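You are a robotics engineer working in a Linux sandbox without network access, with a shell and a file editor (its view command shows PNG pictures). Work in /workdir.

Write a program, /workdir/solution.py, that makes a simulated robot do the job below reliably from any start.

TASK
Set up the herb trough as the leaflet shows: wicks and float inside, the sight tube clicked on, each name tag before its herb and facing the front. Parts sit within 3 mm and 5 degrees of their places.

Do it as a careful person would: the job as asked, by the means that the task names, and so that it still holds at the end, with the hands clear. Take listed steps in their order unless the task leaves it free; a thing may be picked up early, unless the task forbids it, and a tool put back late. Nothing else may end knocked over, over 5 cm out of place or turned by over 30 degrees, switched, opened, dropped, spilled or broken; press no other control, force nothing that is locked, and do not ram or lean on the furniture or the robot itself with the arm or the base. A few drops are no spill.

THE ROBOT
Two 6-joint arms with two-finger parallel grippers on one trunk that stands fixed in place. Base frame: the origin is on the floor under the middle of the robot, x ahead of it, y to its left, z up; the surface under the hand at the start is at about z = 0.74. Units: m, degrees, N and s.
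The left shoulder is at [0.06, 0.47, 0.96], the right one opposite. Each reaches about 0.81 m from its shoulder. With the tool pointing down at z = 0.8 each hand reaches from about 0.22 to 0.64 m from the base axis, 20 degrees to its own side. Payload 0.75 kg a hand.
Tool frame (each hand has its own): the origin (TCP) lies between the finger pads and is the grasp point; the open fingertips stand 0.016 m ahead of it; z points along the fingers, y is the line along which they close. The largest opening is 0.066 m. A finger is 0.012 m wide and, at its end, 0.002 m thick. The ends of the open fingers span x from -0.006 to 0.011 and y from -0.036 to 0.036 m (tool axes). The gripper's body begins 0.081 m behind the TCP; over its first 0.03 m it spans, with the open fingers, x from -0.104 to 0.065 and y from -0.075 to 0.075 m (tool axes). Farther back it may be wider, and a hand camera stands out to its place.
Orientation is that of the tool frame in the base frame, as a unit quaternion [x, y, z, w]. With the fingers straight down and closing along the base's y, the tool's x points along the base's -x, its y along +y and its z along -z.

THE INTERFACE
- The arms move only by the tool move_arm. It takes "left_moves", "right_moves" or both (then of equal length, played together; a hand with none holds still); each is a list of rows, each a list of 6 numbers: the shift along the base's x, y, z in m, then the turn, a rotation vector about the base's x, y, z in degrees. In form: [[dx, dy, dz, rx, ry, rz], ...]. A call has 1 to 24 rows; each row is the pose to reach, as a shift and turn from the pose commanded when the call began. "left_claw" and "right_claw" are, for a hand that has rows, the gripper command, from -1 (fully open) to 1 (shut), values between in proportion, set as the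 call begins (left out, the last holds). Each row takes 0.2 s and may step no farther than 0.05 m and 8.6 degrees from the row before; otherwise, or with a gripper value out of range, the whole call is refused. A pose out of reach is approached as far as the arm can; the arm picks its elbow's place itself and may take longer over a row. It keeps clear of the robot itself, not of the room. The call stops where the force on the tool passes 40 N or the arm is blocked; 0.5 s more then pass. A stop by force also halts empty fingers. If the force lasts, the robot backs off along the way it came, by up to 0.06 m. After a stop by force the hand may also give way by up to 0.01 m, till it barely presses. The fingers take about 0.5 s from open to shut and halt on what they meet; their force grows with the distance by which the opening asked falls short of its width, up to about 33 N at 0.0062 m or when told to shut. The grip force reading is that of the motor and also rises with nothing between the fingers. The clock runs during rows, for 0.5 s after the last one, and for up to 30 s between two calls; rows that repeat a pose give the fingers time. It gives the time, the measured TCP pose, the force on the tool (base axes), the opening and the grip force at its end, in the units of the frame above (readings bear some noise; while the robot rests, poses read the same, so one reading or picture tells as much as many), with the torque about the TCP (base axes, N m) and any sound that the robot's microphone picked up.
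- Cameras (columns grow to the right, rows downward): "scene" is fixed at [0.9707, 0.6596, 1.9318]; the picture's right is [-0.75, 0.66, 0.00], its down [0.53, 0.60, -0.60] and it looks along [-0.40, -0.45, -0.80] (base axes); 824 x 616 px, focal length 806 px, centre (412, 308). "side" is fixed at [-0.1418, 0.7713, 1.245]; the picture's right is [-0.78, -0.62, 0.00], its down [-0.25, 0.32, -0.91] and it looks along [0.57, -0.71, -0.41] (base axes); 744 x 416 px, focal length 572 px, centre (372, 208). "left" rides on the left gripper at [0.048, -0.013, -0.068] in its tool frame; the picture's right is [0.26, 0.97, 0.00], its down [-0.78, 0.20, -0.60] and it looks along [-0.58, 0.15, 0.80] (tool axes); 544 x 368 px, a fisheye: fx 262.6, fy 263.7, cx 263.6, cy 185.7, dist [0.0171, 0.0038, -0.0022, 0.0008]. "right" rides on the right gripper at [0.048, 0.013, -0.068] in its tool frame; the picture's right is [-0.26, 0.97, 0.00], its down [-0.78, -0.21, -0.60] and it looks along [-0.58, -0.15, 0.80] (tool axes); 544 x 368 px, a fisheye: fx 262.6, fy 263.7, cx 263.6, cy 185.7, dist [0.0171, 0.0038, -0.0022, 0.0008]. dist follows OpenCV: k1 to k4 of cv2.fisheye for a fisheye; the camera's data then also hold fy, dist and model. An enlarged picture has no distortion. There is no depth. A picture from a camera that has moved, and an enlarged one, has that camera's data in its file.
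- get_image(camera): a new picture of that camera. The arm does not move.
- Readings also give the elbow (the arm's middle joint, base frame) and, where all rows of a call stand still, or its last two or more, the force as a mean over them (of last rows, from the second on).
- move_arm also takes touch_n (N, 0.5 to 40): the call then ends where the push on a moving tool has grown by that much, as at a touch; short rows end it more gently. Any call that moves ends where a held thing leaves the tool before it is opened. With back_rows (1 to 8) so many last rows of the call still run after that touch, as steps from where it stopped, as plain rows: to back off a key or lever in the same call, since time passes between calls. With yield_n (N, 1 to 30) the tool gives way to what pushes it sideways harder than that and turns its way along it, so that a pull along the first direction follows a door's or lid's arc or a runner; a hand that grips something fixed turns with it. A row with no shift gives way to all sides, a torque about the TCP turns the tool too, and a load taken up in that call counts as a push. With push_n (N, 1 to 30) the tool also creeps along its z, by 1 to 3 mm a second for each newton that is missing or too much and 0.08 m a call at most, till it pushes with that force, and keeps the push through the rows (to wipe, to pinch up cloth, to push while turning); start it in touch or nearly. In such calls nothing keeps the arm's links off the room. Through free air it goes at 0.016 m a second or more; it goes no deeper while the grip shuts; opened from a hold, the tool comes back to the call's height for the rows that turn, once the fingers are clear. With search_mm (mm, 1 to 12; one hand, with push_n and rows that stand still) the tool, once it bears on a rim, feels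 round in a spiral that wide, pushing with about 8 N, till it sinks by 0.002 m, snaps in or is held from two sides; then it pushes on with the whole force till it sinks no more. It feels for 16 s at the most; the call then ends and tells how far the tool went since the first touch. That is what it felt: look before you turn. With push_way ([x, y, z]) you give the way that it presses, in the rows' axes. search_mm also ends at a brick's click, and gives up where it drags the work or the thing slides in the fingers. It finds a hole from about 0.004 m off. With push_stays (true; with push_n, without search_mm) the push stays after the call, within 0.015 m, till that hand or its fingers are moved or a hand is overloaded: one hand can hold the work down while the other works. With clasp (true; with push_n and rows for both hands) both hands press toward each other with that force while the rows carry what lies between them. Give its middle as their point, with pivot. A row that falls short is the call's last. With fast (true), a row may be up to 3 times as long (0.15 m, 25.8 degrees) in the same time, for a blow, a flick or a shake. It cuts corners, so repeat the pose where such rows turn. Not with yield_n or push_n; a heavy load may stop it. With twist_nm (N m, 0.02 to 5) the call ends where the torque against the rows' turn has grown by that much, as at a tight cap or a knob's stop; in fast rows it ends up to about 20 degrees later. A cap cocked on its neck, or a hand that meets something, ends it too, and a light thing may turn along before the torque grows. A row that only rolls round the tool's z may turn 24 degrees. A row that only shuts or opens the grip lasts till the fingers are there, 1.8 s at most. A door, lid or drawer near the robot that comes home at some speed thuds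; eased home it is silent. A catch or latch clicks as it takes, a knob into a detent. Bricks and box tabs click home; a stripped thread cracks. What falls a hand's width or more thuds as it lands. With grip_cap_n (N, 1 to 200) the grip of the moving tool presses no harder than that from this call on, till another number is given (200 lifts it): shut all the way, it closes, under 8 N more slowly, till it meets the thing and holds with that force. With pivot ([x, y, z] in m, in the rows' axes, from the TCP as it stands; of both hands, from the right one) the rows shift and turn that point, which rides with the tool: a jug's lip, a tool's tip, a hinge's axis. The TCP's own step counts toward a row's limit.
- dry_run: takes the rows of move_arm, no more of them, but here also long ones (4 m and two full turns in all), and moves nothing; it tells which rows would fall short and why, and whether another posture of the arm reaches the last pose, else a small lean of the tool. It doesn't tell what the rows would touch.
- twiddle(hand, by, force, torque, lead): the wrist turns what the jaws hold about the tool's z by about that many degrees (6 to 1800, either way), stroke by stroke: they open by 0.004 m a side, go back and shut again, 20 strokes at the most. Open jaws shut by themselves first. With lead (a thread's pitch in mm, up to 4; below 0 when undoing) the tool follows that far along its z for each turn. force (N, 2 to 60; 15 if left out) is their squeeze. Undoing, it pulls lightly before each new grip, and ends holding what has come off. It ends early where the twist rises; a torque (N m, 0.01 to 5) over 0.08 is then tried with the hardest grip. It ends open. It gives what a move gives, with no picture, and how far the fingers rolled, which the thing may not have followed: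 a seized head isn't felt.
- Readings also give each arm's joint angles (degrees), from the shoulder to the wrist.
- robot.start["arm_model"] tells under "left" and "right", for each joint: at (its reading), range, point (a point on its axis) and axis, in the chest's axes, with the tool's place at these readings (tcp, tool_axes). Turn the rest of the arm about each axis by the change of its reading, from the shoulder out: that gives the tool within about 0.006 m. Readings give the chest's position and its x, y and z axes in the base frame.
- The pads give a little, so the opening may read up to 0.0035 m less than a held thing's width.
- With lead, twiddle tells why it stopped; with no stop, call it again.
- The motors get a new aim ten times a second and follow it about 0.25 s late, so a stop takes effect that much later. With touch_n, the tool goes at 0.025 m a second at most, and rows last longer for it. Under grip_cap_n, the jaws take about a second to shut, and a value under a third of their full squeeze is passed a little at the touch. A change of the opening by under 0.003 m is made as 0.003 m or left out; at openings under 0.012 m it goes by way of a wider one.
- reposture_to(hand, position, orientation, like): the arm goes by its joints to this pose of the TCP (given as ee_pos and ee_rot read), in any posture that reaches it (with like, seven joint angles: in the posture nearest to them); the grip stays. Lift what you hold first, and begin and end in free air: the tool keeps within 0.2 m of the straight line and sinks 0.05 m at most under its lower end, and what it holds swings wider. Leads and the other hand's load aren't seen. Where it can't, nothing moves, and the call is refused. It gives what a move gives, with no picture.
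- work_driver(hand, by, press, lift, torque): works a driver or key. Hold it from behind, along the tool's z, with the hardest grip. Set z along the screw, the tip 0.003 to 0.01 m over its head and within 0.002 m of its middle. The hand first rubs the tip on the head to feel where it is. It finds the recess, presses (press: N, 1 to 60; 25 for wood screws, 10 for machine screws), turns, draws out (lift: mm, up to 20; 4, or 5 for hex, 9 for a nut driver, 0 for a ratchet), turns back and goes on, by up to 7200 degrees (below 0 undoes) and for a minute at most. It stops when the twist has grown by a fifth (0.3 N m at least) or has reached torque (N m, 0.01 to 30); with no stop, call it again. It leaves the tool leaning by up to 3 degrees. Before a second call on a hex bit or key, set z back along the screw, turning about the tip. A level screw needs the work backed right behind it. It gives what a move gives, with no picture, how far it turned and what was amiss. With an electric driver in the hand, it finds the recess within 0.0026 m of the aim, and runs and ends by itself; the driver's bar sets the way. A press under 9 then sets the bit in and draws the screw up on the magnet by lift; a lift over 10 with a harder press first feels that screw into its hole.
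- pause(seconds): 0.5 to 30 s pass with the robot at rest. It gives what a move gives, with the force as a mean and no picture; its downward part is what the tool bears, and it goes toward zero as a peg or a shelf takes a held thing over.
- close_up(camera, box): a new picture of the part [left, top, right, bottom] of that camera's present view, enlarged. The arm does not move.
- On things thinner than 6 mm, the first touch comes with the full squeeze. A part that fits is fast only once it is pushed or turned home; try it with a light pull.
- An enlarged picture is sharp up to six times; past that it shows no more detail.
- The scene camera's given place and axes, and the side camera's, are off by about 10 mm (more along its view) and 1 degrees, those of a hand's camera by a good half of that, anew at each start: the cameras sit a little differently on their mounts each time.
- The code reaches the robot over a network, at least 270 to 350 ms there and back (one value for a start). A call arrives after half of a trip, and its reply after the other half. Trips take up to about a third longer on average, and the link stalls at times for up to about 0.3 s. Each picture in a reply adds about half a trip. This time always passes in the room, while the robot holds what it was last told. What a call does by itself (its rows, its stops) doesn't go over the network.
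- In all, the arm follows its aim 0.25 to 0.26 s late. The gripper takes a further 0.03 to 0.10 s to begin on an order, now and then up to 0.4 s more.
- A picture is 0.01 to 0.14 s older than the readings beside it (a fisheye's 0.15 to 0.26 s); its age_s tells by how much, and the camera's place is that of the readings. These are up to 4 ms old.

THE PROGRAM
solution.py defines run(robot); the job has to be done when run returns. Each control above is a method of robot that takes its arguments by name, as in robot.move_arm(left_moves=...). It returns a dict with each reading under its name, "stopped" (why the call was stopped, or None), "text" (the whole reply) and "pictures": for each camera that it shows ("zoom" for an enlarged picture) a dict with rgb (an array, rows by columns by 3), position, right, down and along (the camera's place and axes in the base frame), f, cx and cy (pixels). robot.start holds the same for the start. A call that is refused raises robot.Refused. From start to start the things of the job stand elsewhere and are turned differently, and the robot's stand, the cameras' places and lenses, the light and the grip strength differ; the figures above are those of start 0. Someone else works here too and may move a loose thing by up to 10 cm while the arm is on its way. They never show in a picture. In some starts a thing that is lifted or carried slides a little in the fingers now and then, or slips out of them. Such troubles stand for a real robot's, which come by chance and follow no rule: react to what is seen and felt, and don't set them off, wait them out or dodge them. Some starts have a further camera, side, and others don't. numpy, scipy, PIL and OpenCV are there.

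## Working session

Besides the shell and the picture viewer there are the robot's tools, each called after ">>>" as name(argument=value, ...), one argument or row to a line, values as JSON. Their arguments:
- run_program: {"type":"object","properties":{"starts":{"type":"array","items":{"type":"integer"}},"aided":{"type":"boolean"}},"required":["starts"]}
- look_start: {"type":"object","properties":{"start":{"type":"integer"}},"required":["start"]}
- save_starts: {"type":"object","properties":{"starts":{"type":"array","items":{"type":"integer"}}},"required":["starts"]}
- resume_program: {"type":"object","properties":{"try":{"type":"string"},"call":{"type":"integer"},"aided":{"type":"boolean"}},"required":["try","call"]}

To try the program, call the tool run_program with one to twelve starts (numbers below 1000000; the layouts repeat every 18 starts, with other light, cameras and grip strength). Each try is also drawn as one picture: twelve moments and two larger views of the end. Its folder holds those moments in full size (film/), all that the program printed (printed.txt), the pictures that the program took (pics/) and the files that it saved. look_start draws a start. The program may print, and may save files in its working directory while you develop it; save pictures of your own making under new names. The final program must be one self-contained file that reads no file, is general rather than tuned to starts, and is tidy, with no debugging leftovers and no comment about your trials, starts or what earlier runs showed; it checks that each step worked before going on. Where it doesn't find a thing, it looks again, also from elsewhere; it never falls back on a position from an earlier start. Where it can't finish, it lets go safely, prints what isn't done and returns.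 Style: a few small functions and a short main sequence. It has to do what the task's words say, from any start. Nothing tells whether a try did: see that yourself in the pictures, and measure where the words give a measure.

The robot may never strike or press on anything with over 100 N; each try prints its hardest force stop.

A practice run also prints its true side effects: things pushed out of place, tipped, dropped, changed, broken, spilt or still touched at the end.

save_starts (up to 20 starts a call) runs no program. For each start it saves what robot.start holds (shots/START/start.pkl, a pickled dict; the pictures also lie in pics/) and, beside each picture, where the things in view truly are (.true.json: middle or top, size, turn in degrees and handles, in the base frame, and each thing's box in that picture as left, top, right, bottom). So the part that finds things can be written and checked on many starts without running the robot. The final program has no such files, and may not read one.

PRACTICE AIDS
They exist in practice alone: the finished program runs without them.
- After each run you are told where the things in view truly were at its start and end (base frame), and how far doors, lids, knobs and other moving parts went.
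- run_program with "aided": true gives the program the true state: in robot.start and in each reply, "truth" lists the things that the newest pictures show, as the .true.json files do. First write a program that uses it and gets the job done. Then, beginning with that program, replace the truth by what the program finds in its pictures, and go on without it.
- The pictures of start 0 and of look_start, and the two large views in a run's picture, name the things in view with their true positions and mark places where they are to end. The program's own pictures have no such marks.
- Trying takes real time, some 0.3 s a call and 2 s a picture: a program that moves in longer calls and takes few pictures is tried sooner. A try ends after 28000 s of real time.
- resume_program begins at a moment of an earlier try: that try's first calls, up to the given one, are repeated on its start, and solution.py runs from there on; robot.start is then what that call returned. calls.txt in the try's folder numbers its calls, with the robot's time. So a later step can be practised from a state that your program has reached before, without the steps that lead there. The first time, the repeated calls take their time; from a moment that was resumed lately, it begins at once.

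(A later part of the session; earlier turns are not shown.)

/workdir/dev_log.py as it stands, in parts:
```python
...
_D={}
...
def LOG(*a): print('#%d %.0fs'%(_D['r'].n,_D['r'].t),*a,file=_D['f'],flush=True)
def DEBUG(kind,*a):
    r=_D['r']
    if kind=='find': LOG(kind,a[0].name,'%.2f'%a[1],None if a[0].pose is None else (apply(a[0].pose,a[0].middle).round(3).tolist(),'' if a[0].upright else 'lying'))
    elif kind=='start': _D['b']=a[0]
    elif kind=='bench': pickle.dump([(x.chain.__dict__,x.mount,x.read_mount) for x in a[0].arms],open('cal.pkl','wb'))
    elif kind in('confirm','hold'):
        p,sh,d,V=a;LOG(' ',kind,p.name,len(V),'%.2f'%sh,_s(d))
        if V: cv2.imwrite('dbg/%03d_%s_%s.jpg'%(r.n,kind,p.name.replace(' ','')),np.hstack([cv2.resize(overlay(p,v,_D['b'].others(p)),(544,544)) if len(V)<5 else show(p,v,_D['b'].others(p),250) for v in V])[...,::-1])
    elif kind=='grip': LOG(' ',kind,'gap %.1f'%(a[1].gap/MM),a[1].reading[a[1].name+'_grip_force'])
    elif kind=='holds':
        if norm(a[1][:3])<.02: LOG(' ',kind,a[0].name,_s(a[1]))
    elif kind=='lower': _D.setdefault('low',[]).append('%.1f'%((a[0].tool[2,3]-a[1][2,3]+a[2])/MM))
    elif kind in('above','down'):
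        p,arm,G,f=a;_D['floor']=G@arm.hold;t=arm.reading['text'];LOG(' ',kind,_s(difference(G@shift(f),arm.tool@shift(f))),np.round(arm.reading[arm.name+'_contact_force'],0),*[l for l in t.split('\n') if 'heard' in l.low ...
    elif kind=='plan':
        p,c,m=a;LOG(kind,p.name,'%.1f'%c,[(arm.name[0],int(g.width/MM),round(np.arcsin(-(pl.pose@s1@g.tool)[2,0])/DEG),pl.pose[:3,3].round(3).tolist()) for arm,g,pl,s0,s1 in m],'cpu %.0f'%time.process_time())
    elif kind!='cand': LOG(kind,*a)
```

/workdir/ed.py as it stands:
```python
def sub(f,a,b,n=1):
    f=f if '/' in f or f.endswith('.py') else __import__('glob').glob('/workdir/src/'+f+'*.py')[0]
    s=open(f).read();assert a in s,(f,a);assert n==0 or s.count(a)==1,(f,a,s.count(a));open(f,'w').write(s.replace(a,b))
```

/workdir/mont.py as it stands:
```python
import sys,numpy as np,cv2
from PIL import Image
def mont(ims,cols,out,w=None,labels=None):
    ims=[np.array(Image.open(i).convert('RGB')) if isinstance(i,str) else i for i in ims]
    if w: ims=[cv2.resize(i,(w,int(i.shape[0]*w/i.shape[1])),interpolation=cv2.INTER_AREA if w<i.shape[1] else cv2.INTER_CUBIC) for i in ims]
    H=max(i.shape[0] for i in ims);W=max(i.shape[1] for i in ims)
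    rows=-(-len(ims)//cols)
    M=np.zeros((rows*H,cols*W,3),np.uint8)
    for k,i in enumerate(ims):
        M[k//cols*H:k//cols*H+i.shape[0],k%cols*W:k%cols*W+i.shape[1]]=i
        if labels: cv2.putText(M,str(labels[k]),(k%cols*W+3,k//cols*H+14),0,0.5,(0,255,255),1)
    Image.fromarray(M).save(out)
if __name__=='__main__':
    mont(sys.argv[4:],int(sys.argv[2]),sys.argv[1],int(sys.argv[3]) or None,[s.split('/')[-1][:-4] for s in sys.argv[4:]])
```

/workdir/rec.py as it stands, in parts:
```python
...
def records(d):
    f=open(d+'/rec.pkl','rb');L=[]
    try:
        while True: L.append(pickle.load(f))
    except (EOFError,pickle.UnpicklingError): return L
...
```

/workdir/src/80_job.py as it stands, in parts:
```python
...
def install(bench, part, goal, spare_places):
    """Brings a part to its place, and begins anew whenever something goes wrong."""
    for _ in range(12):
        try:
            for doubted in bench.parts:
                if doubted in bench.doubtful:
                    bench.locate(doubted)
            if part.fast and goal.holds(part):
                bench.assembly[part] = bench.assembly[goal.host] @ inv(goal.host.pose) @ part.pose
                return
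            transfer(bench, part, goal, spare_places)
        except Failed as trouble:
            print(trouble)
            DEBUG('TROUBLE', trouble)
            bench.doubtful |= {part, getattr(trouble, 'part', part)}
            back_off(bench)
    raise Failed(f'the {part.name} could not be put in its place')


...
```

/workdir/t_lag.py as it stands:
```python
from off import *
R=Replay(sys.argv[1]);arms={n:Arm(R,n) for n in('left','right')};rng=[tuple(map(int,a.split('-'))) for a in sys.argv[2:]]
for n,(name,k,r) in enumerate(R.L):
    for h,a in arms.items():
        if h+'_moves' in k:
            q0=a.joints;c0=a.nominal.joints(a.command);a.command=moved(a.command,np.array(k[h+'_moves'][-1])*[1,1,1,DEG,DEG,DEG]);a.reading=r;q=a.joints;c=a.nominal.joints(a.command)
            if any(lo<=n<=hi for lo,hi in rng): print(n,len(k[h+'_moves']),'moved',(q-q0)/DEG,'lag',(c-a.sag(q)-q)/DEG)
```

>>> run_program(
  starts=[1,7,10,12,14,17],
  aided=true,
)

```text
start 1: the program crashed; ended at 478 s after 193 calls; force stops 0; side effects: none; picture: runs/011_start1/film.png
truly, at the start (base frame, m): herb trough middle [0.443, -0.023, 0.777], turned -88.0 degrees; trough deck middle [0.423, 0.386, 0.768], turned 7.0 degrees; basil pot middle [0.484, -0.477, 0.797], turned 83.0 degrees; basil name tag middle [0.51, -0.26, 0.769], turned -90.0 degrees; wick stick middle [0.346, 0.103, 0.761], turned 147.0 degrees; chives pot middle [0.324, -0.124, 0.797], turned -17.0 degrees; chives name tag middle [0.405, -0.26, 0.769], turned -90.0 degrees; wick stick middle [0.355, 0.166, 0.746], turned -7.0 degrees; sage pot middle [0.371, -0.485, 0.797], turned -162.0 degrees; sage name tag middle [0.3, -0.26, 0.769], turned -90.0 degrees; wick stick middle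 [0.308, 0.279, 0.77], turned 18.0 degrees; gauge float middle [0.468, 0.239, 0.793], turned 91.0 degrees; sight tube middle [0.547, 0.233, 0.774], turned 145.0 degrees; herb pot board middle [0.405, -0.32, 0.752], turned -90.0 degrees; serviette middle [0.663, -0.339, 0.76], its own corners [[0.592, -0.375, 0.751], [0.619, -0.269, 0.758], [0.621, -0.286, 0.757], [0.737, -0.435, 0.741]], 25% lying open; trough deck board middle [0.417, 0.313, 0.752], turned -89.0 degrees
truly, at the end (base frame, m): herb trough middle [0.443, -0.023, 0.777], turned -88.0 degrees; trough deck middle [0.423, 0.386, 0.768], turned 7.0 degrees; basil pot middle [0.484, -0.477, 0.797], turned 83.0 degrees; basil name tag middle [0.51, -0.26, 0.769], turned -90.0 degrees; wick stick middle [0.346, 0.103, 0.761], turned 147.0 degrees; chives pot middle [0.324, -0.124, 0.797], turned -17.0 degrees; chives name tag middle [0.405, -0.26, 0.769], turned -90.0 degrees; wick stick middle [0.355, 0.166, 0.746], turned -7.0 degrees; sage pot middle [0.371, -0.485, 0.797], turned -162.0 degrees; sage name tag middle [0.3, -0.26, 0.769], turned -90.0 degrees; wick stick middle [0.308, 0.279, 0.77], turned 18.0 degrees; gauge float middle [0.468, 0.239, 0.793], turned 91.0 degrees; sight tube middle [0.547, 0.233, 0.774], turned 145.0 degrees; trough deck board middle [0.417, 0.313, 0.752], turned -89.0 degrees; herb pot board middle [0.405, -0.32, 0.752], turned -90.0 degrees; red sock middle [0.408, 0.525, 0.759], its own corners (two of the hem, then the upper outer ends) [[0.485, 0.537, 0.747], [0.381, 0.544, 0.741], [0.399, 0.512, 0.741], [0.396, 0.466, 0.743]], the middle of its top edge [0.433, 0.539, 0.797], 34% lying open
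the left arm was stopped: out of reach
the left arm was stopped: out of reach
the left arm was stopped: out of reach
the left arm was stopped: out of reach
the left arm was stopped: out of reach
the left arm was stopped: out of reach
the left arm was stopped: out of reach
the left arm was stopped: out of reach
the left arm was stopped: out of reach
the left arm was stopped: out of reach
the left arm was stopped: out of reach
the left arm was stopped: out of reach
Traceback (most recent call last):
  File "solution.py", line 1473, in run
    install(bench, part, goal, [place for _, place in steps[k + 1:]])
    ~~~~~~~^^^^^^^^^^^^^^^^^^^^^^^^^^^^^^^^^^^^^^^^^^^^^^^^^^^^^^^^^^
  File "solution.py", line 1452, in install
    raise Failed(f'the {part.name} could not be put in its place')
<run_path>.Failed: the wick could not be put in its place

start 7: the program crashed; ended at 4224 s after 2359 calls; force stops 0; side effects: none; picture: runs/011_start7/film.png
truly, at the start (base frame, m): herb trough middle [0.487, -0.061, 0.777], turned -89.0 degrees; trough deck middle [0.474, 0.307, 0.768], turned 168.0 degrees; basil pot middle [0.582, -0.495, 0.806], turned 59.0 degrees; basil name tag middle [0.565, -0.314, 0.769], turned -95.0 degrees; wick stick middle [0.293, -0.114, 0.761], turned -29.0 degrees; chives pot middle [0.445, -0.621, 0.769], turned 172.0 degrees; chives name tag middle [0.461, -0.305, 0.769], turned -95.0 degrees; wick stick middle [0.381, -0.108, 0.761], turned 31.0 degrees; sage pot middle [0.309, -0.468, 0.806], turned -9.0 degrees; sage name tag middle [0.356, -0.297, 0.769], turned -95.0 degrees; wick stick middle [0.363, 0.028, 0.761], turned 53.0 degrees; gauge float middle [0.513, 0.165, 0.793], turned 64.0 degrees; sight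 tube middle [0.558, 0.172, 0.774], turned 53.0 degrees; herb pot board middle [0.456, -0.365, 0.752], turned -95.0 degrees; trough deck board middle [0.451, 0.242, 0.752], turned -93.0 degrees; serviette middle [0.713, -0.389, 0.76], its own corners [[0.642, -0.425, 0.751], [0.669, -0.319, 0.758], [0.671, -0.336, 0.757], [0.787, -0.485, 0.741]], 25% lying open
truly, at the end (base frame, m): herb trough middle [0.492, -0.055, 0.777], turned -90.0 degrees; trough deck middle [0.493, -0.054, 0.809], turned -90.0 degrees; basil pot middle [0.507, 0.047, 0.834], turned 175.0 degrees; basil name tag middle [0.565, -0.314, 0.769], turned -95.0 degrees; wick stick middle [0.506, -0.114, 0.766], turned 59.0 degrees; chives pot middle [0.507, -0.033, 0.834], turned -9.0 degrees; chives name tag middle [0.461, -0.305, 0.769], turned -95.0 degrees; wick stick middle [0.506, -0.034, 0.766], turned 48.0 degrees; sage pot middle [0.508, -0.113, 0.834], turned -177.0 degrees; sage name tag middle [0.356, -0.297, 0.769], turned -95.0 degrees; wick stick middle [0.507, 0.046, 0.766], turned 34.0 degrees; gauge float middle [0.514, -0.173, 0.789], turned -19.0 degrees; sight tube middle [0.515, -0.172, 0.838], turned -68.0 degrees; red sock middle [0.458, 0.475, 0.759], its own corners (two of the hem, then the upper outer ends) [[0.535, 0.487, 0.747], [0.431, 0.494, 0.741], [0.449, 0.462, 0.741], [0.446, 0.416, 0.743]], the middle of its top edge [0.483, 0.489, 0.797], 34% lying open; trough deck board middle [0.442, 0.242, 0.752], turned -92.0 degrees; herb pot board middle [0.456, -0.365, 0.752], turned -95.0 degrees
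the sage pot was not found
the sage pot was not found
the sage pot was not found
the sage pot was not found
the sage pot was not found
the right arm was stopped: out of reach
the right arm was stopped: out of reach
the right arm was stopped: out of reach
the right arm was stopped: out of reach
the right arm was stopped: out of reach
the right arm was stopped: out of reach
Traceback (most recent call last):
  File "solution.py", line 1473, in run
    install(bench, part, goal, [place for _, place in steps[k + 1:]])
    ~~~~~~~^^^^^^^^^^^^^^^^^^^^^^^^^^^^^^^^^^^^^^^^^^^^^^^^^^^^^^^^^^
  File "solution.py", line 1452, in install
    raise Failed(f'the {part.name} could not be put in its place')
<run_path>.Failed: the sage pot could not be put in its place

start 10: the program crashed; ended at 1685 s after 647 calls; force stops 0; side effects: none; picture: runs/011_start10/film.png
truly, at the start (base frame, m): herb trough middle [0.488, -0.008, 0.777], turned -89.0 degrees; trough deck middle [0.431, 0.391, 0.768], turned 177.0 degrees; basil pot middle [0.597, -0.287, 0.806], turned -94.0 degrees; basil name tag middle [0.552, -0.28, 0.769], turned -95.0 degrees; wick stick middle [0.343, 0.068, 0.761], turned -27.0 degrees; chives pot middle [0.437, -0.485, 0.797], turned -138.0 degrees; chives name tag middle [0.447, -0.271, 0.769], turned -95.0 degrees; wick stick middle [0.579, 0.049, 0.761], turned -125.0 degrees; sage pot middle [0.309, -0.398, 0.806], turned 9.0 degrees; sage name tag middle [0.342, -0.262, 0.769], turned -95.0 degrees; wick stick middle [0.34, 0.103, 0.761], turned -135.0 degrees; gauge float middle [0.505, 0.225, 0.793], turned 90.0 degrees; sight tube middle [0.575, 0.225, 0.774], turned 90.0 degrees; herb pot board middle [0.442, -0.33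, 0.752], turned -95.0 degrees; trough deck board middle [0.455, 0.3, 0.752], turned -90.0 degrees
truly, at the end (base frame, m): herb trough middle [0.488, -0.008, 0.777], turned -89.0 degrees; trough deck middle [0.431, 0.391, 0.768], turned 177.0 degrees; basil pot middle [0.597, -0.287, 0.806], turned -94.0 degrees; basil name tag middle [0.552, -0.28, 0.769], turned -95.0 degrees; wick stick middle [0.343, 0.068, 0.761], turned -27.0 degrees; chives pot middle [0.437, -0.485, 0.797], turned -138.0 degrees; chives name tag middle [0.447, -0.271, 0.769], turned -95.0 degrees; wick stick middle [0.579, 0.049, 0.761], turned -125.0 degrees; sage pot middle [0.309, -0.398, 0.806], turned 9.0 degrees; sage name tag middle [0.342, -0.262, 0.769], turned -95.0 degrees; wick stick middle [0.34, 0.103, 0.761], turned -135.0 degrees; gauge float middle [0.505, 0.225, 0.793], turned 90.0 degrees; sight tube middle [0.575, 0.225, 0.774], turned 90.0 degrees; herb trough leaflet middle [0.746, -0.035, 0.873], turned -91.0 degrees; serviette middle [0.713, -0.339, 0.76], its own corners [[0.642, -0.375, 0.751], [0.669, -0.269, 0.758], [0.671, -0.286, 0.757], [0.787, -0.435, 0.741]], 25% lying open; herb pot board middle [0.442, -0.33, 0.752], turned -95.0 degrees
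the wick was not found
the wick was not found
the wick was not found
the wick was not found
the wick was not found
the wick was not found
the wick was not found
the wick was not found
the wick was not found
the wick was not found
the wick is out of reach
the wick was not found
Traceback (most recent call last):
  File "solution.py", line 1473, in run
    install(bench, part, goal, [place for _, place in steps[k + 1:]])
    ~~~~~~~^^^^^^^^^^^^^^^^^^^^^^^^^^^^^^^^^^^^^^^^^^^^^^^^^^^^^^^^^^
  File "solution.py", line 1452, in install
    raise Failed(f'the {part.name} could not be put in its place')
<run_path>.Failed: the wick could not be put in its place

start 12: the program crashed; ended at 6232 s after 3604 calls; force stops 0; side effects: none; picture: runs/011_start12/film.png
truly, at the start (base frame, m): herb trough middle [0.538, -0.017, 0.777], turned -96.0 degrees; trough deck middle [0.499, 0.36, 0.768], turned -2.0 degrees; basil pot middle [0.65, -0.348, 0.806], turned -90.0 degrees; basil name tag middle [0.61, -0.26, 0.769], turned -90.0 degrees; wick stick middle [0.508, 0.166, 0.761], turned 43.0 degrees; chives pot middle [0.693, -0.063, 0.769], turned -4.0 degrees; chives name tag middle [0.505, -0.26, 0.769], turned -90.0 degrees; wick stick middle [0.459, 0.203, 0.77], turned 106.0 degrees; sage pot middle [0.564, -0.484, 0.797], turned -134.0 degrees; sage name tag middle [0.4, -0.26, 0.769], turned -90.0 degrees; wick stick middle [0.425, -0.06, 0.761], turned -18.0 degrees; gauge float middle [0.525, 0.217, 0.793], turned -19.0 degrees; sight tube middle [0.615, 0.227, 0.774], turned 88.0 degrees; herb pot board middle [0.505, -0.32, 0.752], turned -90.0 degrees; trough deck board middle [0.497, 0.305, 0.752], turned -92.0 degrees
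truly, at the end (base frame, m): herb trough middle [0.545, -0.019, 0.777], turned -97.0 degrees; trough deck middle [0.546, -0.018, 0.809], turned -97.0 degrees; basil pot middle [0.574, 0.079, 0.834], turned -145.0 degrees; basil name tag middle [0.61, -0.26, 0.769], turned -90.0 degrees; wick stick middle [0.561, -0.001, 0.766], turned 119.0 degrees; chives pot middle [0.693, -0.063, 0.769], turned -4.0 degrees; chives name tag middle [0.505, -0.26, 0.769], turned -90.0 degrees; wick stick middle [0.573, 0.079, 0.766], turned 88.0 degrees; sage pot middle [0.564, -0.484, 0.797], turned -134.0 degrees; sage name tag middle [0.4, -0.26, 0.769], turned -90.0 degrees; wick stick middle [0.551, -0.08, 0.766], turned -36.0 degrees; gauge float middle [0.552, -0.138, 0.789], turned -43.0 degrees; sight tube middle [0.553, -0.138, 0.838], turned 6.0 degrees; herb pot board middle [0.505, -0.32, 0.752], turned -90.0 degrees; trough deck board middle [0.497, 0.305, 0.752], turned -92.0 degrees; red sock middle [0.508, 0.526, 0.759], its own corners (two of the hem, then the upper outer ends) [[0.584, 0.537, 0.747], [0.481, 0.544, 0.741], [0.499, 0.513, 0.741], [0.496, 0.466, 0.743]], the middle of its top edge [0.533, 0.539, 0.797], 34% lying open
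the basil pot was not found
the basil pot was not found
the basil pot was not found
the basil pot was not found
the basil pot was not found
the basil pot was not found
the basil pot was not found
the basil pot was not found
the basil pot was not found
the basil pot was not found
Traceback (most recent call last):
  File "solution.py", line 1473, in run
    install(bench, part, goal, [place for _, place in steps[k + 1:]])
    ~~~~~~~^^^^^^^^^^^^^^^^^^^^^^^^^^^^^^^^^^^^^^^^^^^^^^^^^^^^^^^^^^
  File "solution.py", line 1452, in install
    raise Failed(f'the {part.name} could not be put in its place')
<run_path>.Failed: the basil pot could not be put in its place

start 14: the program crashed; ended at 662 s after 257 calls; force stops 0; side effects: none; picture: runs/011_start14/film.png
truly, at the start (base frame, m): herb trough middle [0.504, -0.105, 0.777], turned -85.0 degrees; trough deck middle [0.447, 0.265, 0.768], turned -2.0 degrees; basil pot middle [0.438, -0.606, 0.797], turned 114.0 degrees; basil name tag middle [0.553, -0.352, 0.769], turned -88.0 degrees; wick stick middle [0.319, 0.042, 0.761], turned 167.0 degrees; chives pot middle [0.532, -0.512, 0.806], turned -1.0 degrees; chives name tag middle [0.448, -0.355, 0.769], turned -88.0 degrees; wick stick middle [0.576, 0.057, 0.746], turned -3.0 degrees; sage pot middle [0.43, -0.452, 0.806], turned -42.0 degrees; sage name tag middle [0.344, -0.359, 0.769], turned -88.0 degrees; wick stick middle [0.602, -0.003, 0.761], turned 112.0 degrees; gauge float middle [0.492, 0.133, 0.793], turned 88.0 degrees; sight tube middle [0.562, 0.13, 0.774], turned 88.0 degrees; red sock middle [0.458, 0.425, 0.759], its own corners (two of the hem, then the upper outer ends) [[0.535, 0.437, 0.747], [0.431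, 0.444, 0.741], [0.449, 0.412, 0.741], [0.446, 0.366, 0.743]], the middle of its top edge [0.483, 0.439, 0.797], 34% lying open; herb pot board middle [0.451, -0.415, 0.752], turned -88.0 degrees; batter jug middle [0.78, 0.59, 0.94], turned 180.0 degrees
truly, at the end (base frame, m): herb trough middle [0.504, -0.105, 0.777], turned -85.0 degrees; trough deck middle [0.447, 0.265, 0.768], turned -2.0 degrees; basil pot middle [0.438, -0.606, 0.797], turned 114.0 degrees; basil name tag middle [0.553, -0.352, 0.769], turned -88.0 degrees; wick stick middle [0.319, 0.042, 0.761], turned 167.0 degrees; chives pot middle [0.532, -0.512, 0.806], turned -1.0 degrees; chives name tag middle [0.448, -0.355, 0.769], turned -88.0 degrees; wick stick middle [0.576, 0.057, 0.746], turned -3.0 degrees; sage pot middle [0.43, -0.452, 0.806], turned -42.0 degrees; sage name tag middle [0.344, -0.359, 0.769], turned -88.0 degrees; wick stick middle [0.602, -0.003, 0.761], turned 112.0 degrees; gauge float middle [0.492, 0.133, 0.793], turned 88.0 degrees; sight tube middle [0.562, 0.13, 0.774], turned 88.0 degrees; herb trough leaflet middle [0.76, -0.137, 0.873], turned -93.0 degrees; red sock middle [0.458, 0.425, 0.759], its own corners (two of the hem, then the upper outer ends) [[0.535, 0.437, 0.747], [0.431, 0.444, 0.741], [0.449, 0.412, 0.741], [0.446, 0.366, 0.743]], the middle of its top edge [0.483, 0.439, 0.797], 34% lying open; red sock middle [0.711, 0.18, 0.759], its own corners (two of the hem, then the upper outer ends) [[0.755, 0.22, 0.745], [0.694, 0.146, 0.742], [0.724, 0.125, 0.742], [0.667, 0.134, 0.742]], the middle of its top edge [0.71, 0.22, 0.765], 36% lying open
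the wick is out of reach
the wick is out of reach
the wick is out of reach
the wick is out of reach
the wick is out of reach
the wick is out of reach
the wick is out of reach
the wick is out of reach
the wick is out of reach
the wick is out of reach
the wick is out of reach
the wick is out of reach
Traceback (most recent call last):
  File "solution.py", line 1473, in run
    install(bench, part, goal, [place for _, place in steps[k + 1:]])
    ~~~~~~~^^^^^^^^^^^^^^^^^^^^^^^^^^^^^^^^^^^^^^^^^^^^^^^^^^^^^^^^^^
  File "solution.py", line 1452, in install
    raise Failed(f'the {part.name} could not be put in its place')
<run_path>.Failed: the wick could not be put in its place

start 17: the program crashed; ended at 429 s after 175 calls; force stops 0; side effects: none; picture: runs/011_start17/film.png
truly, at the start (base frame, m): herb trough middle [0.536, -0.013, 0.777], turned -97.0 degrees; trough deck middle [0.497, 0.363, 0.768], turned -3.0 degrees; basil pot middle [0.618, -0.388, 0.806], turned 172.0 degrees; basil name tag middle [0.603, -0.279, 0.769], turned -92.0 degrees; wick stick middle [0.622, 0.159, 0.751], turned 164.0 degrees; chives pot middle [0.697, -0.482, 0.797], turned 57.0 degrees; chives name tag middle [0.498, -0.275, 0.769], turned -92.0 degrees; wick stick middle [0.357, 0.103, 0.761], turned -85.0 degrees; sage pot middle [0.406, -0.573, 0.769], turned -178.0 degrees; sage name tag middle [0.393, -0.27, 0.769], turned -92.0 degrees; wick stick middle [0.367, 0.014, 0.761], turned 106.0 degrees; gauge float middle [0.545, 0.213, 0.793], turned 50.0 degrees; sight tube middle [0.594, 0.219, 0.774], turned 120.0 degrees; herb pot board middle [0.496, -0.335, 0.752], turned -92.0 degrees; trough deck board middle [0.494, 0.308, 0.752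], turned -93.0 degrees
truly, at the end (base frame, m): herb trough middle [0.536, -0.013, 0.777], turned -97.0 degrees; trough deck middle [0.497, 0.363, 0.768], turned -3.0 degrees; basil pot middle [0.618, -0.388, 0.806], turned 172.0 degrees; basil name tag middle [0.603, -0.279, 0.769], turned -92.0 degrees; wick stick middle [0.622, 0.159, 0.751], turned 164.0 degrees; chives pot middle [0.697, -0.482, 0.797], turned 57.0 degrees; chives name tag middle [0.498, -0.275, 0.769], turned -92.0 degrees; wick stick middle [0.357, 0.103, 0.761], turned -85.0 degrees; sage pot middle [0.406, -0.573, 0.769], turned -178.0 degrees; sage name tag middle [0.393, -0.27, 0.769], turned -92.0 degrees; wick stick middle [0.367, 0.014, 0.761], turned 106.0 degrees; gauge float middle [0.545, 0.213, 0.793], turned 50.0 degrees; sight tube middle [0.594, 0.219, 0.774], turned 120.0 degrees; trough deck board middle [0.494, 0.308, 0.752], turned -93.0 degrees; red sock middle [0.761, 0.28, 0.759], its own corners (two of the hem, then the upper outer ends) [[0.805, 0.32, 0.745], [0.744, 0.246, 0.742], [0.774, 0.225, 0.742], [0.717, 0.234, 0.742]], the middle of its top edge [0.76, 0.32, 0.765], 36% lying open; herb trough leaflet middle [0.799, -0.012, 0.873], turned -84.0 degrees
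the wick is out of reach
the wick is out of reach
the wick is out of reach
the wick is out of reach
the wick is out of reach
the wick is out of reach
the wick is out of reach
the wick is out of reach
the wick is out of reach
the wick is out of reach
the wick is out of reach
the wick is out of reach
Traceback (most recent call last):
  File "solution.py", line 1473, in run
    install(bench, part, goal, [place for _, place in steps[k + 1:]])
    ~~~~~~~^^^^^^^^^^^^^^^^^^^^^^^^^^^^^^^^^^^^^^^^^^^^^^^^^^^^^^^^^^
  File "solution.py", line 1452, in install
    raise Failed(f'the {part.name} could not be put in its place')
<run_path>.Failed: the wick could not be put in its place
```

```bash
cd /workdir && cat >> dev_log.py <<'E'
_run=run;_print=print
def print(*a,**k): _print(*a,**k) if k else LOG('PRINT',*a)
def run(robot):
    import traceback
    try: _run(robot)
    except (Exception,KeyboardInterrupt) as e: LOG('CRASH',traceback.format_exc());_print('CRASH',repr(e))
    T=[l.split('TROUBLE')[1].strip() for l in open('log.txt') if 'TROUBLE' in l];_print(dict(collections.Counter(T)))
E
python3 - <<'E'
from ed import sub
sub('dev_log.py',"    r=_D['r']\n","    r=_D['r']\n    if r.n>1300: raise KeyboardInterrupt\n")
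sub('80',"            print(trouble)\n","")
E
sed -n '16,34p' runs/011_start1/log.txt; python3 - <<'E'
from rec import records
for s in 1,7:
    L=records(f'runs/011_start{s}')
    N=[n for n,e in enumerate(L) if 'out of reach' in e[2]['text']];print(N[:3])
    n=N[0];h=[k for k in L[n][1] if 'moves' in k][0][:-6];print([l for l in L[n][2]['text'].split('\n') if 'reach' in l or l.startswith((h+'_ee',h+'_joint'))],len(L[n][1][h+'_moves']))
E
```

```text
#68 147s   confirm trough 3 0.88 (0.1 0.0 -0.1|-0.0 -0.1 -0.0)
#70 157s TROUBLE the left arm was stopped: out of reach
#79 177s   confirm trough 3 0.00 (0.0 0.0 0.0|0.0 0.0 0.0)
#79 177s   confirm wick 3 0.98 (0.4 0.5 -0.8|0.2 -0.0 0.5)
#81 185s TROUBLE the left arm was stopped: out of reach
#90 206s   confirm trough 3 0.00 (0.0 0.0 0.0|0.0 0.0 0.0)
#90 206s   confirm wick 3 0.98 (0.0 0.2 -0.1|0.1 -0.1 0.5)
#92 214s TROUBLE the left arm was stopped: out of reach
#101 234s   confirm trough 3 0.00 (0.0 0.0 0.0|0.0 0.0 0.0)
#101 234s   confirm wick 3 0.98 (0.1 -0.1 0.1|-0.1 0.0 0.1)
#103 243s TROUBLE the left arm was stopped: out of reach
#112 263s   confirm trough 3 0.00 (0.0 0.0 0.0|0.0 0.0 0.0)
#112 263s   confirm wick 3 0.98 (-0.3 -0.4 0.1|-0.3 0.2 -0.1)
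#114 272s TROUBLE the left arm was stopped: out of reach
#123 292s   confirm trough 3 0.00 (0.0 0.0 0.0|0.0 0.0 0.0)
#123 292s   confirm wick 3 0.99 (0.2 0.1 0.1|0.2 -0.1 0.3)
#125 300s TROUBLE the left arm was stopped: out of reach
#134 321s   confirm trough 3 0.00 (0.0 0.0 0.0|0.0 0.0 0.0)
#134 321s   confirm wick 3 0.98 (0.2 0.1 0.0|-0.0 -0.2 -0.4)
[70, 81, 92]
['left_ee_pos: [0.2836, 0.1721, 0.8192]', 'left_ee_rot: [0.019, 0.925, 0.03, 0.377]', 'left_joint angles: [74.7, 20.9, 0.0, 128.1, -70.5, 46.6, 130.3]', "left hand out of reach, approached as far as the arm can: row 16 (row 16: the arm would meet the robot's body; short by 0.032 m and 4.0 degrees)"] 18
[2348, 2351, 2354]
['right_ee_pos: [0.1221, -0.5357, 0.9613]', 'right_ee_rot: [0.001, 0.999, -0.004, -0.039]', 'right_joint angles: [-39.4, -51.4, 0.0, 147.8, -3.3, 86.8, -39.1]', "right hand out of reach, approached as far as the arm can: row 9 (row 9: the arm would meet the robot's body; short by 0.006 m and 0.0 degrees)"] 11
```

```bash
cd /workdir && grep -v "  hold \|confirm trough\|confirm deck\|text" runs/011_start7/log.txt | sed -n '14,128p' | cut -d' ' -f1,3-
```

```text
#67   confirm chives pot 3 0.65 (0.4 0.4 0.9|-0.5 0.4 -0.6)
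#67 find chives pot 0.74 ([0.458, -0.615, 0.77], 'lying')
#75   confirm chives pot 3 0.76 (-0.2 -0.2 0.3|0.3 -0.2 -0.2)
#82   confirm sage pot 3 0.87 (0.9 -0.8 0.1|-0.8 -0.4 -0.2)
#90   confirm wick 3 0.90 (0.7 -0.4 -1.0|-0.1 0.2 -0.6)
#90 plan wick 1.2 [('l', 12, 15, [0.506, 0.048, 0.745])] cpu 26
#93   confirm wick 1 0.96 (0.6 0.1 0.0|-0.0 0.0 0.0)
#98   grip gap 10.6 29.0
#105   above (0.5 -0.1 13.9|-0.3 -0.3 -0.1) [ 1. -1.  2.]
#109   down (1.0 -0.6 -0.2|-0.3 -0.4 -0.3) [ 1. -1.  6.] 0.1 0.1 0.1 2.8
#113   confirm wick 1 0.94 (0.2 0.5 0.4|-0.0 0.0 -0.3)
#113   holds wick (-0.5 0.2 0.4|-0.0 -0.0 -0.3)
#113   holds wick (-0.5 0.2 0.4|-0.0 -0.0 -0.3)
#113 plan wick 1.1 [('r', 12, 15, [0.507, -0.032, 0.746])] cpu 26
#116   confirm wick 1 0.96 (-0.1 0.5 0.1|-0.0 0.0 -0.6)
#122   grip gap 10.6 29.1
#132   above (-0.2 -0.7 14.1|-0.2 -0.1 -0.1) [-3. -3.  0.]
#136   down (0.4 0.2 -0.7|-0.1 -0.2 0.0) [-0. -1.  7.] 0.2 -0.4 0.1 2.3
#140   confirm wick 1 0.94 (0.2 0.3 0.4|-0.0 0.0 0.5)
#140   holds wick (-0.3 0.2 0.4|-0.0 -0.0 0.5)
#140   holds wick (-0.3 0.2 0.4|-0.0 -0.0 0.5)
#140 plan wick 1.0 [('r', 12, 5, [0.51, -0.112, 0.746])] cpu 27
#142   confirm wick 1 0.94 (0.7 0.3 0.1|0.0 0.0 0.2)
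#146   grip gap 10.3 29.1
#154   above (0.5 0.3 14.0|0.2 0.0 0.3) [ 4.  3. -0.]
#158   down (0.2 0.4 -1.3|0.1 0.1 0.3) [-2. -1.  6.] -1.3 -0.4 -0.7 1.7
#162   confirm wick 1 0.94 (0.4 0.2 0.4|0.0 0.1 0.6)
#162   holds wick (-0.1 0.4 0.4|-0.1 0.0 0.6)
#162   holds wick (-0.1 0.4 0.4|-0.1 0.0 0.6)
#162 plan float 2.0 [('l', 4, 0, [0.258, -0.066, 0.74]), ('r', 4, 0, [0.52, -0.17, 0.748])] cpu 27
#165   confirm float 1 0.98 (0.1 -0.1 -0.1|0.0 -0.0 -0.4)
#170   grip gap 3.7 29.7
#177   above (0.3 -0.3 3.1|-0.1 0.0 -0.1) [ 0. -0.  2.]
#179   down (0.2 -0.7 -0.9|-0.1 0.0 -0.0) [  6. -12.   2.] -0.4 2.1
#183   confirm float 1 0.98 (-0.3 -0.3 -0.3|-0.1 -0.0 -0.1)
#183   holds float (-0.3 -0.2 -0.3|-0.1 -0.0 -0.1)
#183 plan float 1.0 [('r', 4, 0, [0.52, -0.17, 0.748])] cpu 28
#186   confirm float 1 0.97 (-0.2 0.5 -0.0|0.1 0.0 0.0)
#190   grip gap 3.7 29.2
#197   above (-0.0 0.1 14.8|0.1 -0.0 0.2) [-2. -2.  2.]
#201   down (0.9 1.0 0.4|0.2 -0.1 0.1) [4. 4. 8.] 0.4 -0.7 -0.5 3.4
#205   confirm float 1 0.84 (-0.3 -0.2 0.1|0.1 0.5 0.1)
#205   holds float (0.3 0.1 0.1|-0.5 0.1 0.1)
#205   holds float (0.3 0.1 0.1|-0.5 0.1 0.1)
#205 plan deck 2.0 [('l', 31, 25, [0.495, -0.053, 0.799])] cpu 28
#216   grip gap 29.7 28.9
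#231   above (-0.0 -0.1 38.9|-0.1 0.1 0.3) [ 1. -1. -1.]
#237   down (0.7 0.3 12.5|-0.2 0.1 0.6) [-11.  14.  -0.] 0.7 2.0 2.8 1.7 -4.3 0.4
#240   above (0.1 -0.1 10.6|0.0 -0.2 -0.2) [-2.  3. -1.]
#242   down (1.0 0.1 6.2|0.1 -0.4 -0.1) [-6.  6.  3.] 2.1 4.8
#244   down (2.4 -1.4 4.8|-0.3 -1.0 -0.1) [-7. 10.  4.] 3.9
#246   down (5.9 -3.2 6.0|-0.8 -1.9 0.7) [-1.  0.  5.] 4.4
#252   above (-0.4 0.2 37.4|0.1 0.2 0.2) [ 4. -5. -5.]
#256   down (1.5 -1.5 24.8|-0.2 0.0 0.6) [-6.  7.  2.] -2.8 -1.6 0.9 3.6
#259   down (2.7 1.8 16.8|0.2 0.1 1.2) [-4.  6. -0.] 2.1 4.3
#261   down (4.2 1.5 16.3|0.1 -0.5 0.8) [ 6. -8.  6.] 3.6
#266   above (0.0 0.2 37.1|-0.0 0.1 0.2) [ 1. -3.  1.]
#269   down (1.3 -1.5 32.8|-0.6 -0.3 0.3) [-4.  5. -3.] -1.5 -7.3 7.2
#275   down (3.9 -2.3 11.5|-0.8 -0.8 0.5) [-12.  14.  -0.] -2.0 0.6 -0.6 -4.7 0.1
#280   above (-0.6 -0.3 10.5|-0.1 0.2 0.1) [ 2. -3. -5.]
#282   down (0.8 -1.0 7.7|-0.1 -0.4 -0.1) [  9. -12.   5.] 1.6 6.3
#285   down (0.6 1.0 -0.8|-0.1 0.3 0.8) [-9. 11. -1.] -2.4 2.4
#289   holds deck (-1.9 0.7 -0.7|-0.3 -0.0 -0.1)
#289   holds deck (-1.9 0.7 -0.7|-0.3 -0.0 -0.1)
#289 plan sight tube 2.0 [('l', 22, 5, [0.258, -0.06, 0.74]), ('r', 22, 0, [0.519, -0.17, 0.813])] cpu 29
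#291   confirm sight tube 1 0.91 (-9.0 1.1 0.0|0.1 -0.1 0.8)
#296   grip gap 20.0 29.0
#303   above (0.4 -0.9 2.7|-0.1 -0.1 -0.4) [ 2. -3.  3.]
#305   down (0.5 -2.1 1.7|-0.3 -0.1 -0.4) [-6. 14.  5.] 1.9 4.7
#309   confirm sight tube 1 0.95 (-0.6 -3.7 0.8|0.2 0.0 -0.1)
#309   holds sight tube (-0.6 -3.8 0.8|0.2 0.0 -0.1)
#318   confirm sight tube 3 0.95 (0.0 -1.3 -1.1|-0.5 0.3 1.4)
#318 plan sight tube 1.0 [('r', 22, 0, [0.517, -0.17, 0.813])] cpu 30
#321   confirm sight tube 1 0.93 (0.8 1.0 0.2|0.1 -0.0 -1.0)
#326   grip gap 19.8 29.0
#340   above (0.9 -0.7 11.7|-0.4 -0.4 -0.0) [6. 4. 0.]
#342   down (1.2 -0.7 9.5|-0.2 -0.6 -0.1) [-3. -2.  9.] 2.6 7.6
#344   down (4.0 0.6 9.4|0.1 -1.3 -0.1) [-3. -2.  7.] 4.1
#346   down (4.6 1.2 9.6|0.4 -1.5 -0.1) [1. 1. 9.] 4.2
#351   above (0.5 0.4 10.7|0.2 0.0 -0.1) [2. 2. 2.]
#352   down (0.7 0.4 9.2|0.1 -0.0 -0.1) [-2. -2.  5.] 3.1
#354   down (1.0 0.6 9.2|0.3 -0.3 -0.0) [4. 2. 9.] 4.1
#356   down (1.9 0.1 9.2|0.6 -0.7 -0.1) [2. 3. 8.] 4.0
#364   above (0.1 0.1 11.3|0.2 0.0 -0.1) [4. 2. 0.]
#366   down (0.6 0.9 8.7|0.4 -0.2 -0.1) [0. 2. 9.] 2.8 6.9
#369   down (-0.3 0.7 2.1|0.1 -0.1 0.0) [2. 2. 9.] 2.6 5.1
#370   down (0.1 0.6 1.2|0.3 -0.1 -0.0) [ 1.  0. 18.] heard: snap
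#374   confirm sight tube 1 0.97 (-0.8 0.5 1.3|0.1 -0.1 -0.5)
#374   holds sight tube (-0.4 -0.8 1.3|0.1 0.1 -0.5)
#374   holds sight tube (-0.4 -0.8 1.3|0.1 0.1 -0.5)
#374 plan basil pot 1.4 [('r', 58, 30, [0.509, 0.048, 0.777])] cpu 30
#376   confirm basil pot 1 0.78 (-0.0 0.3 0.3|-0.0 0.0 -0.1)
#379   grip gap 56.5 29.3
#392   above (-0.1 -0.0 39.6|-0.2 0.1 -0.1) [-3. -4. -4.]
#401   down (2.7 1.0 3.0|0.0 -0.6 -0.2) [-0. -2.  1.] 0.8 2.1 1.4 1.0 1.4 -1.2 1.0 0.9 6.0
#403   down (3.7 3.1 3.1|0.7 -0.7 -0.2) [-1. -0.  5.] 3.1
#406   down (4.3 4.8 2.2|1.1 -1.0 0.2) [-7. -6.  2.] 2.4 5.2
#410   confirm basil pot 1 0.66 (-0.3 0.6 2.0|-0.0 -0.0 0.0)
#410   holds basil pot (-0.6 -0.3 2.0|0.0 -0.0 0.0)
#410   holds basil pot (-0.6 -0.3 2.0|0.0 -0.0 0.0)
#410 plan chives pot 4.7 [('r', 58, -15, [0.318, -0.009, 0.769]), ('r', 58, -30, [0.514, -0.027, 0.777])] cpu 35
#413   confirm chives pot 1 0.87 (1.1 -2.0 0.1|-2.7 0.3 -1.4)
#417   grip gap 57.2 29.3
#424   above (0.3 -0.2 3.3|0.1 0.1 0.1) [0. 2. 1.]
#426   down (0.2 0.2 2.1|0.2 -0.0 0.1) [-1. -1. 10.] 1.9 5.0
#430   confirm chives pot 1 0.87 (-5.6 0.1 1.0|0.5 0.0 -0.0)
#430   holds chives pot (-0.5 -5.7 -0.1|0.0 0.5 -0.0)
#437   confirm chives pot 3 0.83 (0.1 1.2 1.0|2.4 -0.3 -0.2)
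#437 plan chives pot 2.5 [('r', 58, 45, [0.513, -0.027, 0.777])] cpu 38
#440   confirm chives pot 1 0.83 (1.4 -0.7 0.2|-1.9 -0.0 0.3)
#445   grip gap 56.3 28.1
#456   above (-0.0 -0.6 38.5|-0.3 0.0 -0.1) [-2. -0. -1.]
#465   down (1.2 0.7 2.3|0.3 -0.1 -0.0) [-2. -2.  7.] -0.2 -0.9 0.9 1.2 0.7 0.7 -0.2 0.9 5.3
#469   confirm chives pot 1 0.82 (-0.1 0.4 2.2|0.1 0.0 -0.0)
#469   holds chives pot (-0.4 -0.1 2.2|-0.0 0.1 -0.0)
```

```bash
cd /workdir && for d in runs/010_* runs/011_*; do echo $d $(stat -c %y $d/solution.py | cut -c12-19) $(stat -c %y $d/cal.pkl | cut -c12-19) $(stat -c %y $d/film.png | cut -c12-19) $(ls $d/pics | grep -c png); done; sed -n '/#205 .*plan/,/#231/p' runs/011_start7/log.txt; sed -n '/#326/,/#364/p' runs/011_start7/log.txt | grep "hold\|confirm"; sed -n '/plan sage pot/,+16p' runs/011_start7/log.txt; python3 t_lag.py runs/011_start7 207-216 231-237; ls runs/011_start7/dbg | awk -F_ '$1>325 && $1<530' | tr '\n' ' '
```

```text
runs/010_start0 10:08:26 10:12:19 00:00:00 87
runs/010_start3 10:08:31 10:12:24 00:00:00 97
runs/010_start8 10:08:31 10:12:17 00:00:00 87
runs/011_start1 10:39:15 10:42:48 00:00:00 68
runs/011_start10 10:38:23 10:42:22 00:00:00 276
runs/011_start12 10:38:23 10:42:12 00:00:00 1663
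runs/011_start14 10:38:21 10:42:10 00:00:00 95
runs/011_start17 10:38:22 10:42:22 00:00:00 71
runs/011_start7 10:39:16 10:42:56 00:00:00 1010
#205 399s plan deck 2.0 [('l', 31, 25, [0.495, -0.053, 0.799])] cpu 28
#208 409s   confirm deck 1 0.98 (0.1 0.3 0.0|0.2 -0.0 0.0)
#216 421s   grip gap 29.7 28.9
#218 423s   hold deck 1 0.95 (0.5 -0.5 -0.3|-0.1 0.3 -0.3)
#221 430s   hold deck 1 0.95 (0.4 -0.1 -0.2|-0.1 0.3 0.0)
#223 432s   hold deck 1 0.95 (0.0 -0.0 0.1|-0.1 -0.0 -0.0)
#231 442s   above (-0.0 -0.1 38.9|-0.1 0.1 0.3) [ 1. -1. -1.]
#328 615s   hold sight tube 1 0.95 (0.2 0.4 -1.9|-0.4 -0.2 -0.0)
#330 619s   hold sight tube 1 0.95 (0.1 0.1 -0.1|-0.0 0.2 -0.0)
#330 619s   confirm deck 1 0.98 (2.1 0.5 -0.0|-0.1 0.0 0.3)
#332 621s   hold sight tube 1 0.95 (0.1 -0.0 -0.1|0.0 0.0 -0.0)
#332 621s   confirm deck 1 0.96 (-0.2 -0.7 -0.0|0.0 0.0 -0.1)
#348 650s   hold sight tube 1 0.95 (-0.1 -0.2 0.0|0.3 0.1 -0.0)
#348 650s   confirm deck 1 0.97 (1.0 0.5 0.0|-0.1 0.0 0.2)
#350 651s   hold sight tube 1 0.95 (0.0 -0.1 -0.1|0.2 -0.1 0.0)
#350 651s   confirm deck 1 0.97 (-0.3 -0.0 0.0|-0.0 0.0 0.0)
#358 670s   hold sight tube 1 0.95 (-0.1 -0.0 0.1|0.1 0.0 0.0)
#358 670s   confirm deck 1 0.99 (1.1 -0.1 -0.0|-0.0 0.0 0.0)
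#360 672s   hold sight tube 1 0.95 (0.0 -0.0 -0.1|0.1 -0.0 0.0)
#360 672s   confirm deck 1 0.97 (-0.2 0.1 -0.0|-0.0 0.0 0.0)
#469 867s plan sage pot 1.0 [('r', 58, 5, [0.514, -0.106, 0.777])] cpu 39
#472 877s   confirm sage pot 1 0.87 (0.6 0.2 0.1|0.0 0.0 -0.0)
#475 882s   grip gap 57.2 29.3
#477 884s   hold sage pot 1 0.88 (0.2 0.1 -0.2|0.2 0.1 -0.0)
#480 893s   hold sage pot 1 0.90 (0.8 -0.1 -0.3|0.2 0.7 -0.0)
#480 893s   confirm deck 1 0.97 (0.5 -0.6 0.0|-0.0 0.0 0.3)
#482 895s   hold sage pot 1 0.88 (0.0 -0.1 -0.1|0.2 -0.0 -0.0)
#482 895s   confirm deck 1 0.98 (-0.1 -0.1 0.0|-0.0 0.0 0.1)
#484 898s   above (-0.3 -0.1 39.8|-0.2 0.0 -0.0) [-3. -2. -2.]
#493 909s   down (0.7 0.9 0.8|-0.0 -0.1 0.1) [1. 2. 7.] 1.0 0.3 0.1 0.3 1.1 1.3 -0.3 1.4 3.8
#497 915s   confirm deck 1 0.94 (0.7 0.6 -0.1|-0.1 0.0 -0.3)
#497 915s   confirm sage pot 1 0.51 (0.6 0.7 0.7|-0.1 0.1 0.0)
#503 930s   confirm deck 3 0.92 (-0.9 -0.6 0.0|0.0 -0.1 -0.3)
#503 930s   confirm sage pot 3 0.72 (-0.4 0.9 0.9|1.1 -0.3 -0.1)
#503 930s find sage pot 0.50 None
#554 1018s   confirm basil tag 6 0.84 (0.6 -0.2 -0.3|0.0 0.0 0.3)
#554 1018s text basil tag -1 0.64 0.26
207 20 moved [  6.7   65.47 -41.08 -29.37 -19.89 123.  ] lag [ 0.26  0.54 -0.79  0.28  0.14 -0.27]
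209 4 moved [ 0.02  0.26 -0.59  0.3   0.33  0.03] lag [ 0.24  0.29 -0.2  -0.02 -0.2  -0.29]
210 5 moved [-0.01  2.53  0.35 -0.37 -3.22  1.11] lag [-0.21  0.58  0.57 -0.17 -0.01  0.22]
211 2 moved [ 0.01  0.15 -0.04 -0.16 -0.2   0.6 ] lag [-0.33  0.76  0.84 -0.2  -0.25  0.01]
212 2 moved [ 0.03  0.33  0.07 -0.36 -0.48  0.28] lag [-0.41  0.5   1.02  0.1   0.04 -0.51]
213 2 moved [-0.    0.02 -0.19  0.26  0.97 -0.17] lag [-0.03  0.01  0.19  0.1   0.34 -0.7 ]
214 2 moved [-0.01 -0.11  0.7  -0.22 -1.28 -0.02] lag [-0.44 -0.61  0.71  0.23  0.37 -0.73]
215 2 moved [ 0.03  0.06 -0.11 -0.12  0.24  0.03] lag [-0.09 -0.05  0.1  -0.08  0.61  0.2 ]
216 4 moved [ 0.08 -0.01 -0.25 -0.12  0.49  0.39] lag [-0.18 -0.04  0.35  0.05  0.13 -0.2 ]
231 2 moved [ 0.01 -0.01 -0.05  0.1   0.21 -0.32] lag [-0.05  0.11 -0.96  0.33  0.69 -0.33]
232 2 moved [ 0.01  0.02  0.75  0.29 -0.91 -0.11] lag [-0.04  0.96 -0.87  0.04  0.85 -0.61]
233 2 moved [ 0.02  0.27  0.04 -0.09 -0.28 -0.41] lag [-0.06  0.9  -0.46 -0.1   0.52 -0.47]
234 3 moved [-0.04  0.31  0.1   0.06 -0.38 -0.18] lag [-0.03  0.81 -0.13  0.27  0.29 -0.56]
235 3 moved [ 0.    0.59 -0.05  0.33 -0.34 -0.47] lag [-0.    0.47  0.31  0.03  0.05 -0.35]
236 3 moved [ 0.   -0.21  2.33 -0.14 -1.97 -0.27] lag [-0.   -0.49 -1.66 -0.06  1.45 -0.34]
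237 2 moved [ 0.02  0.35 -0.7   0.2   0.44 -0.5 ] lag [-0.03  0.85 -1.42  0.17  0.63 -0.1 ]
328_hold_sighttube.jpg 330_confirm_deck.jpg 330_hold_sighttube.jpg 332_confirm_deck.jpg 332_hold_sighttube.jpg 348_confirm_deck.jpg 348_hold_sighttube.jpg 350_confirm_deck.jpg 350_hold_sighttube.jpg 358_confirm_deck.jpg 358_hold_sighttube.jpg 360_confirm_deck.jpg 360_hold_sighttube.jpg 374_confirm_deck.jpg 374_confirm_sighttube.jpg 376_confirm_basilpot.jpg 381_hold_basilpot.jpg 383_confirm_deck.jpg 383_hold_basilpot.jpg 385_confirm_deck.jpg 385_hold_basilpot.jpg 410_confirm_basilpot.jpg 410_confirm_deck.jpg 413_confirm_chivespot.jpg 419_hold_chivespot.jpg 421_hold_chivespot.jpg 423_hold_chivespot.jpg 430_confirm_chivespot.jpg 437_confirm_chivespot.jpg 437_confirm_deck.jpg 440_confirm_chivespot.jpg 447_hold_chivespot.jpg 450_confirm_deck.jpg 450_hold_chivespot.jpg 452_confirm_deck.jpg 452_hold_chivespot.jpg 469_confirm_chivespot.jpg 469_confirm_deck.jpg 472_confirm_sagepot.jpg 477_hold_sagepot.jpg 480_confirm_deck.jpg 480_hold_sagepot.jpg 482_confirm_deck.jpg 482_hold_sagepot.jpg 497_confirm_deck.jpg 497_confirm_sagepot.jpg 503_confirm_deck.jpg 503_confirm_sagepot.jpg 
```

```bash
cd /workdir && python3 - <<'E'
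import cv2,numpy as np
from mont import mont
d='runs/011_start7/dbg/';R=lambda f:cv2.imread(d+f+'.jpg')[...,::-1]
a=R('503_confirm_sagepot')
mont([R('332_confirm_deck')[90:370,130:410],R('332_hold_sighttube')[90:370,130:410],R('497_confirm_sagepot')[0:400,70:470],R('410_confirm_basilpot')[0:400,70:470],R('376_confirm_basilpot'),R('413_confirm_chivespot'),R('447_hold_chivespot'),R('208_confirm_deck')],4,'v/a.png',430)
E
```

```text
(no output)
```

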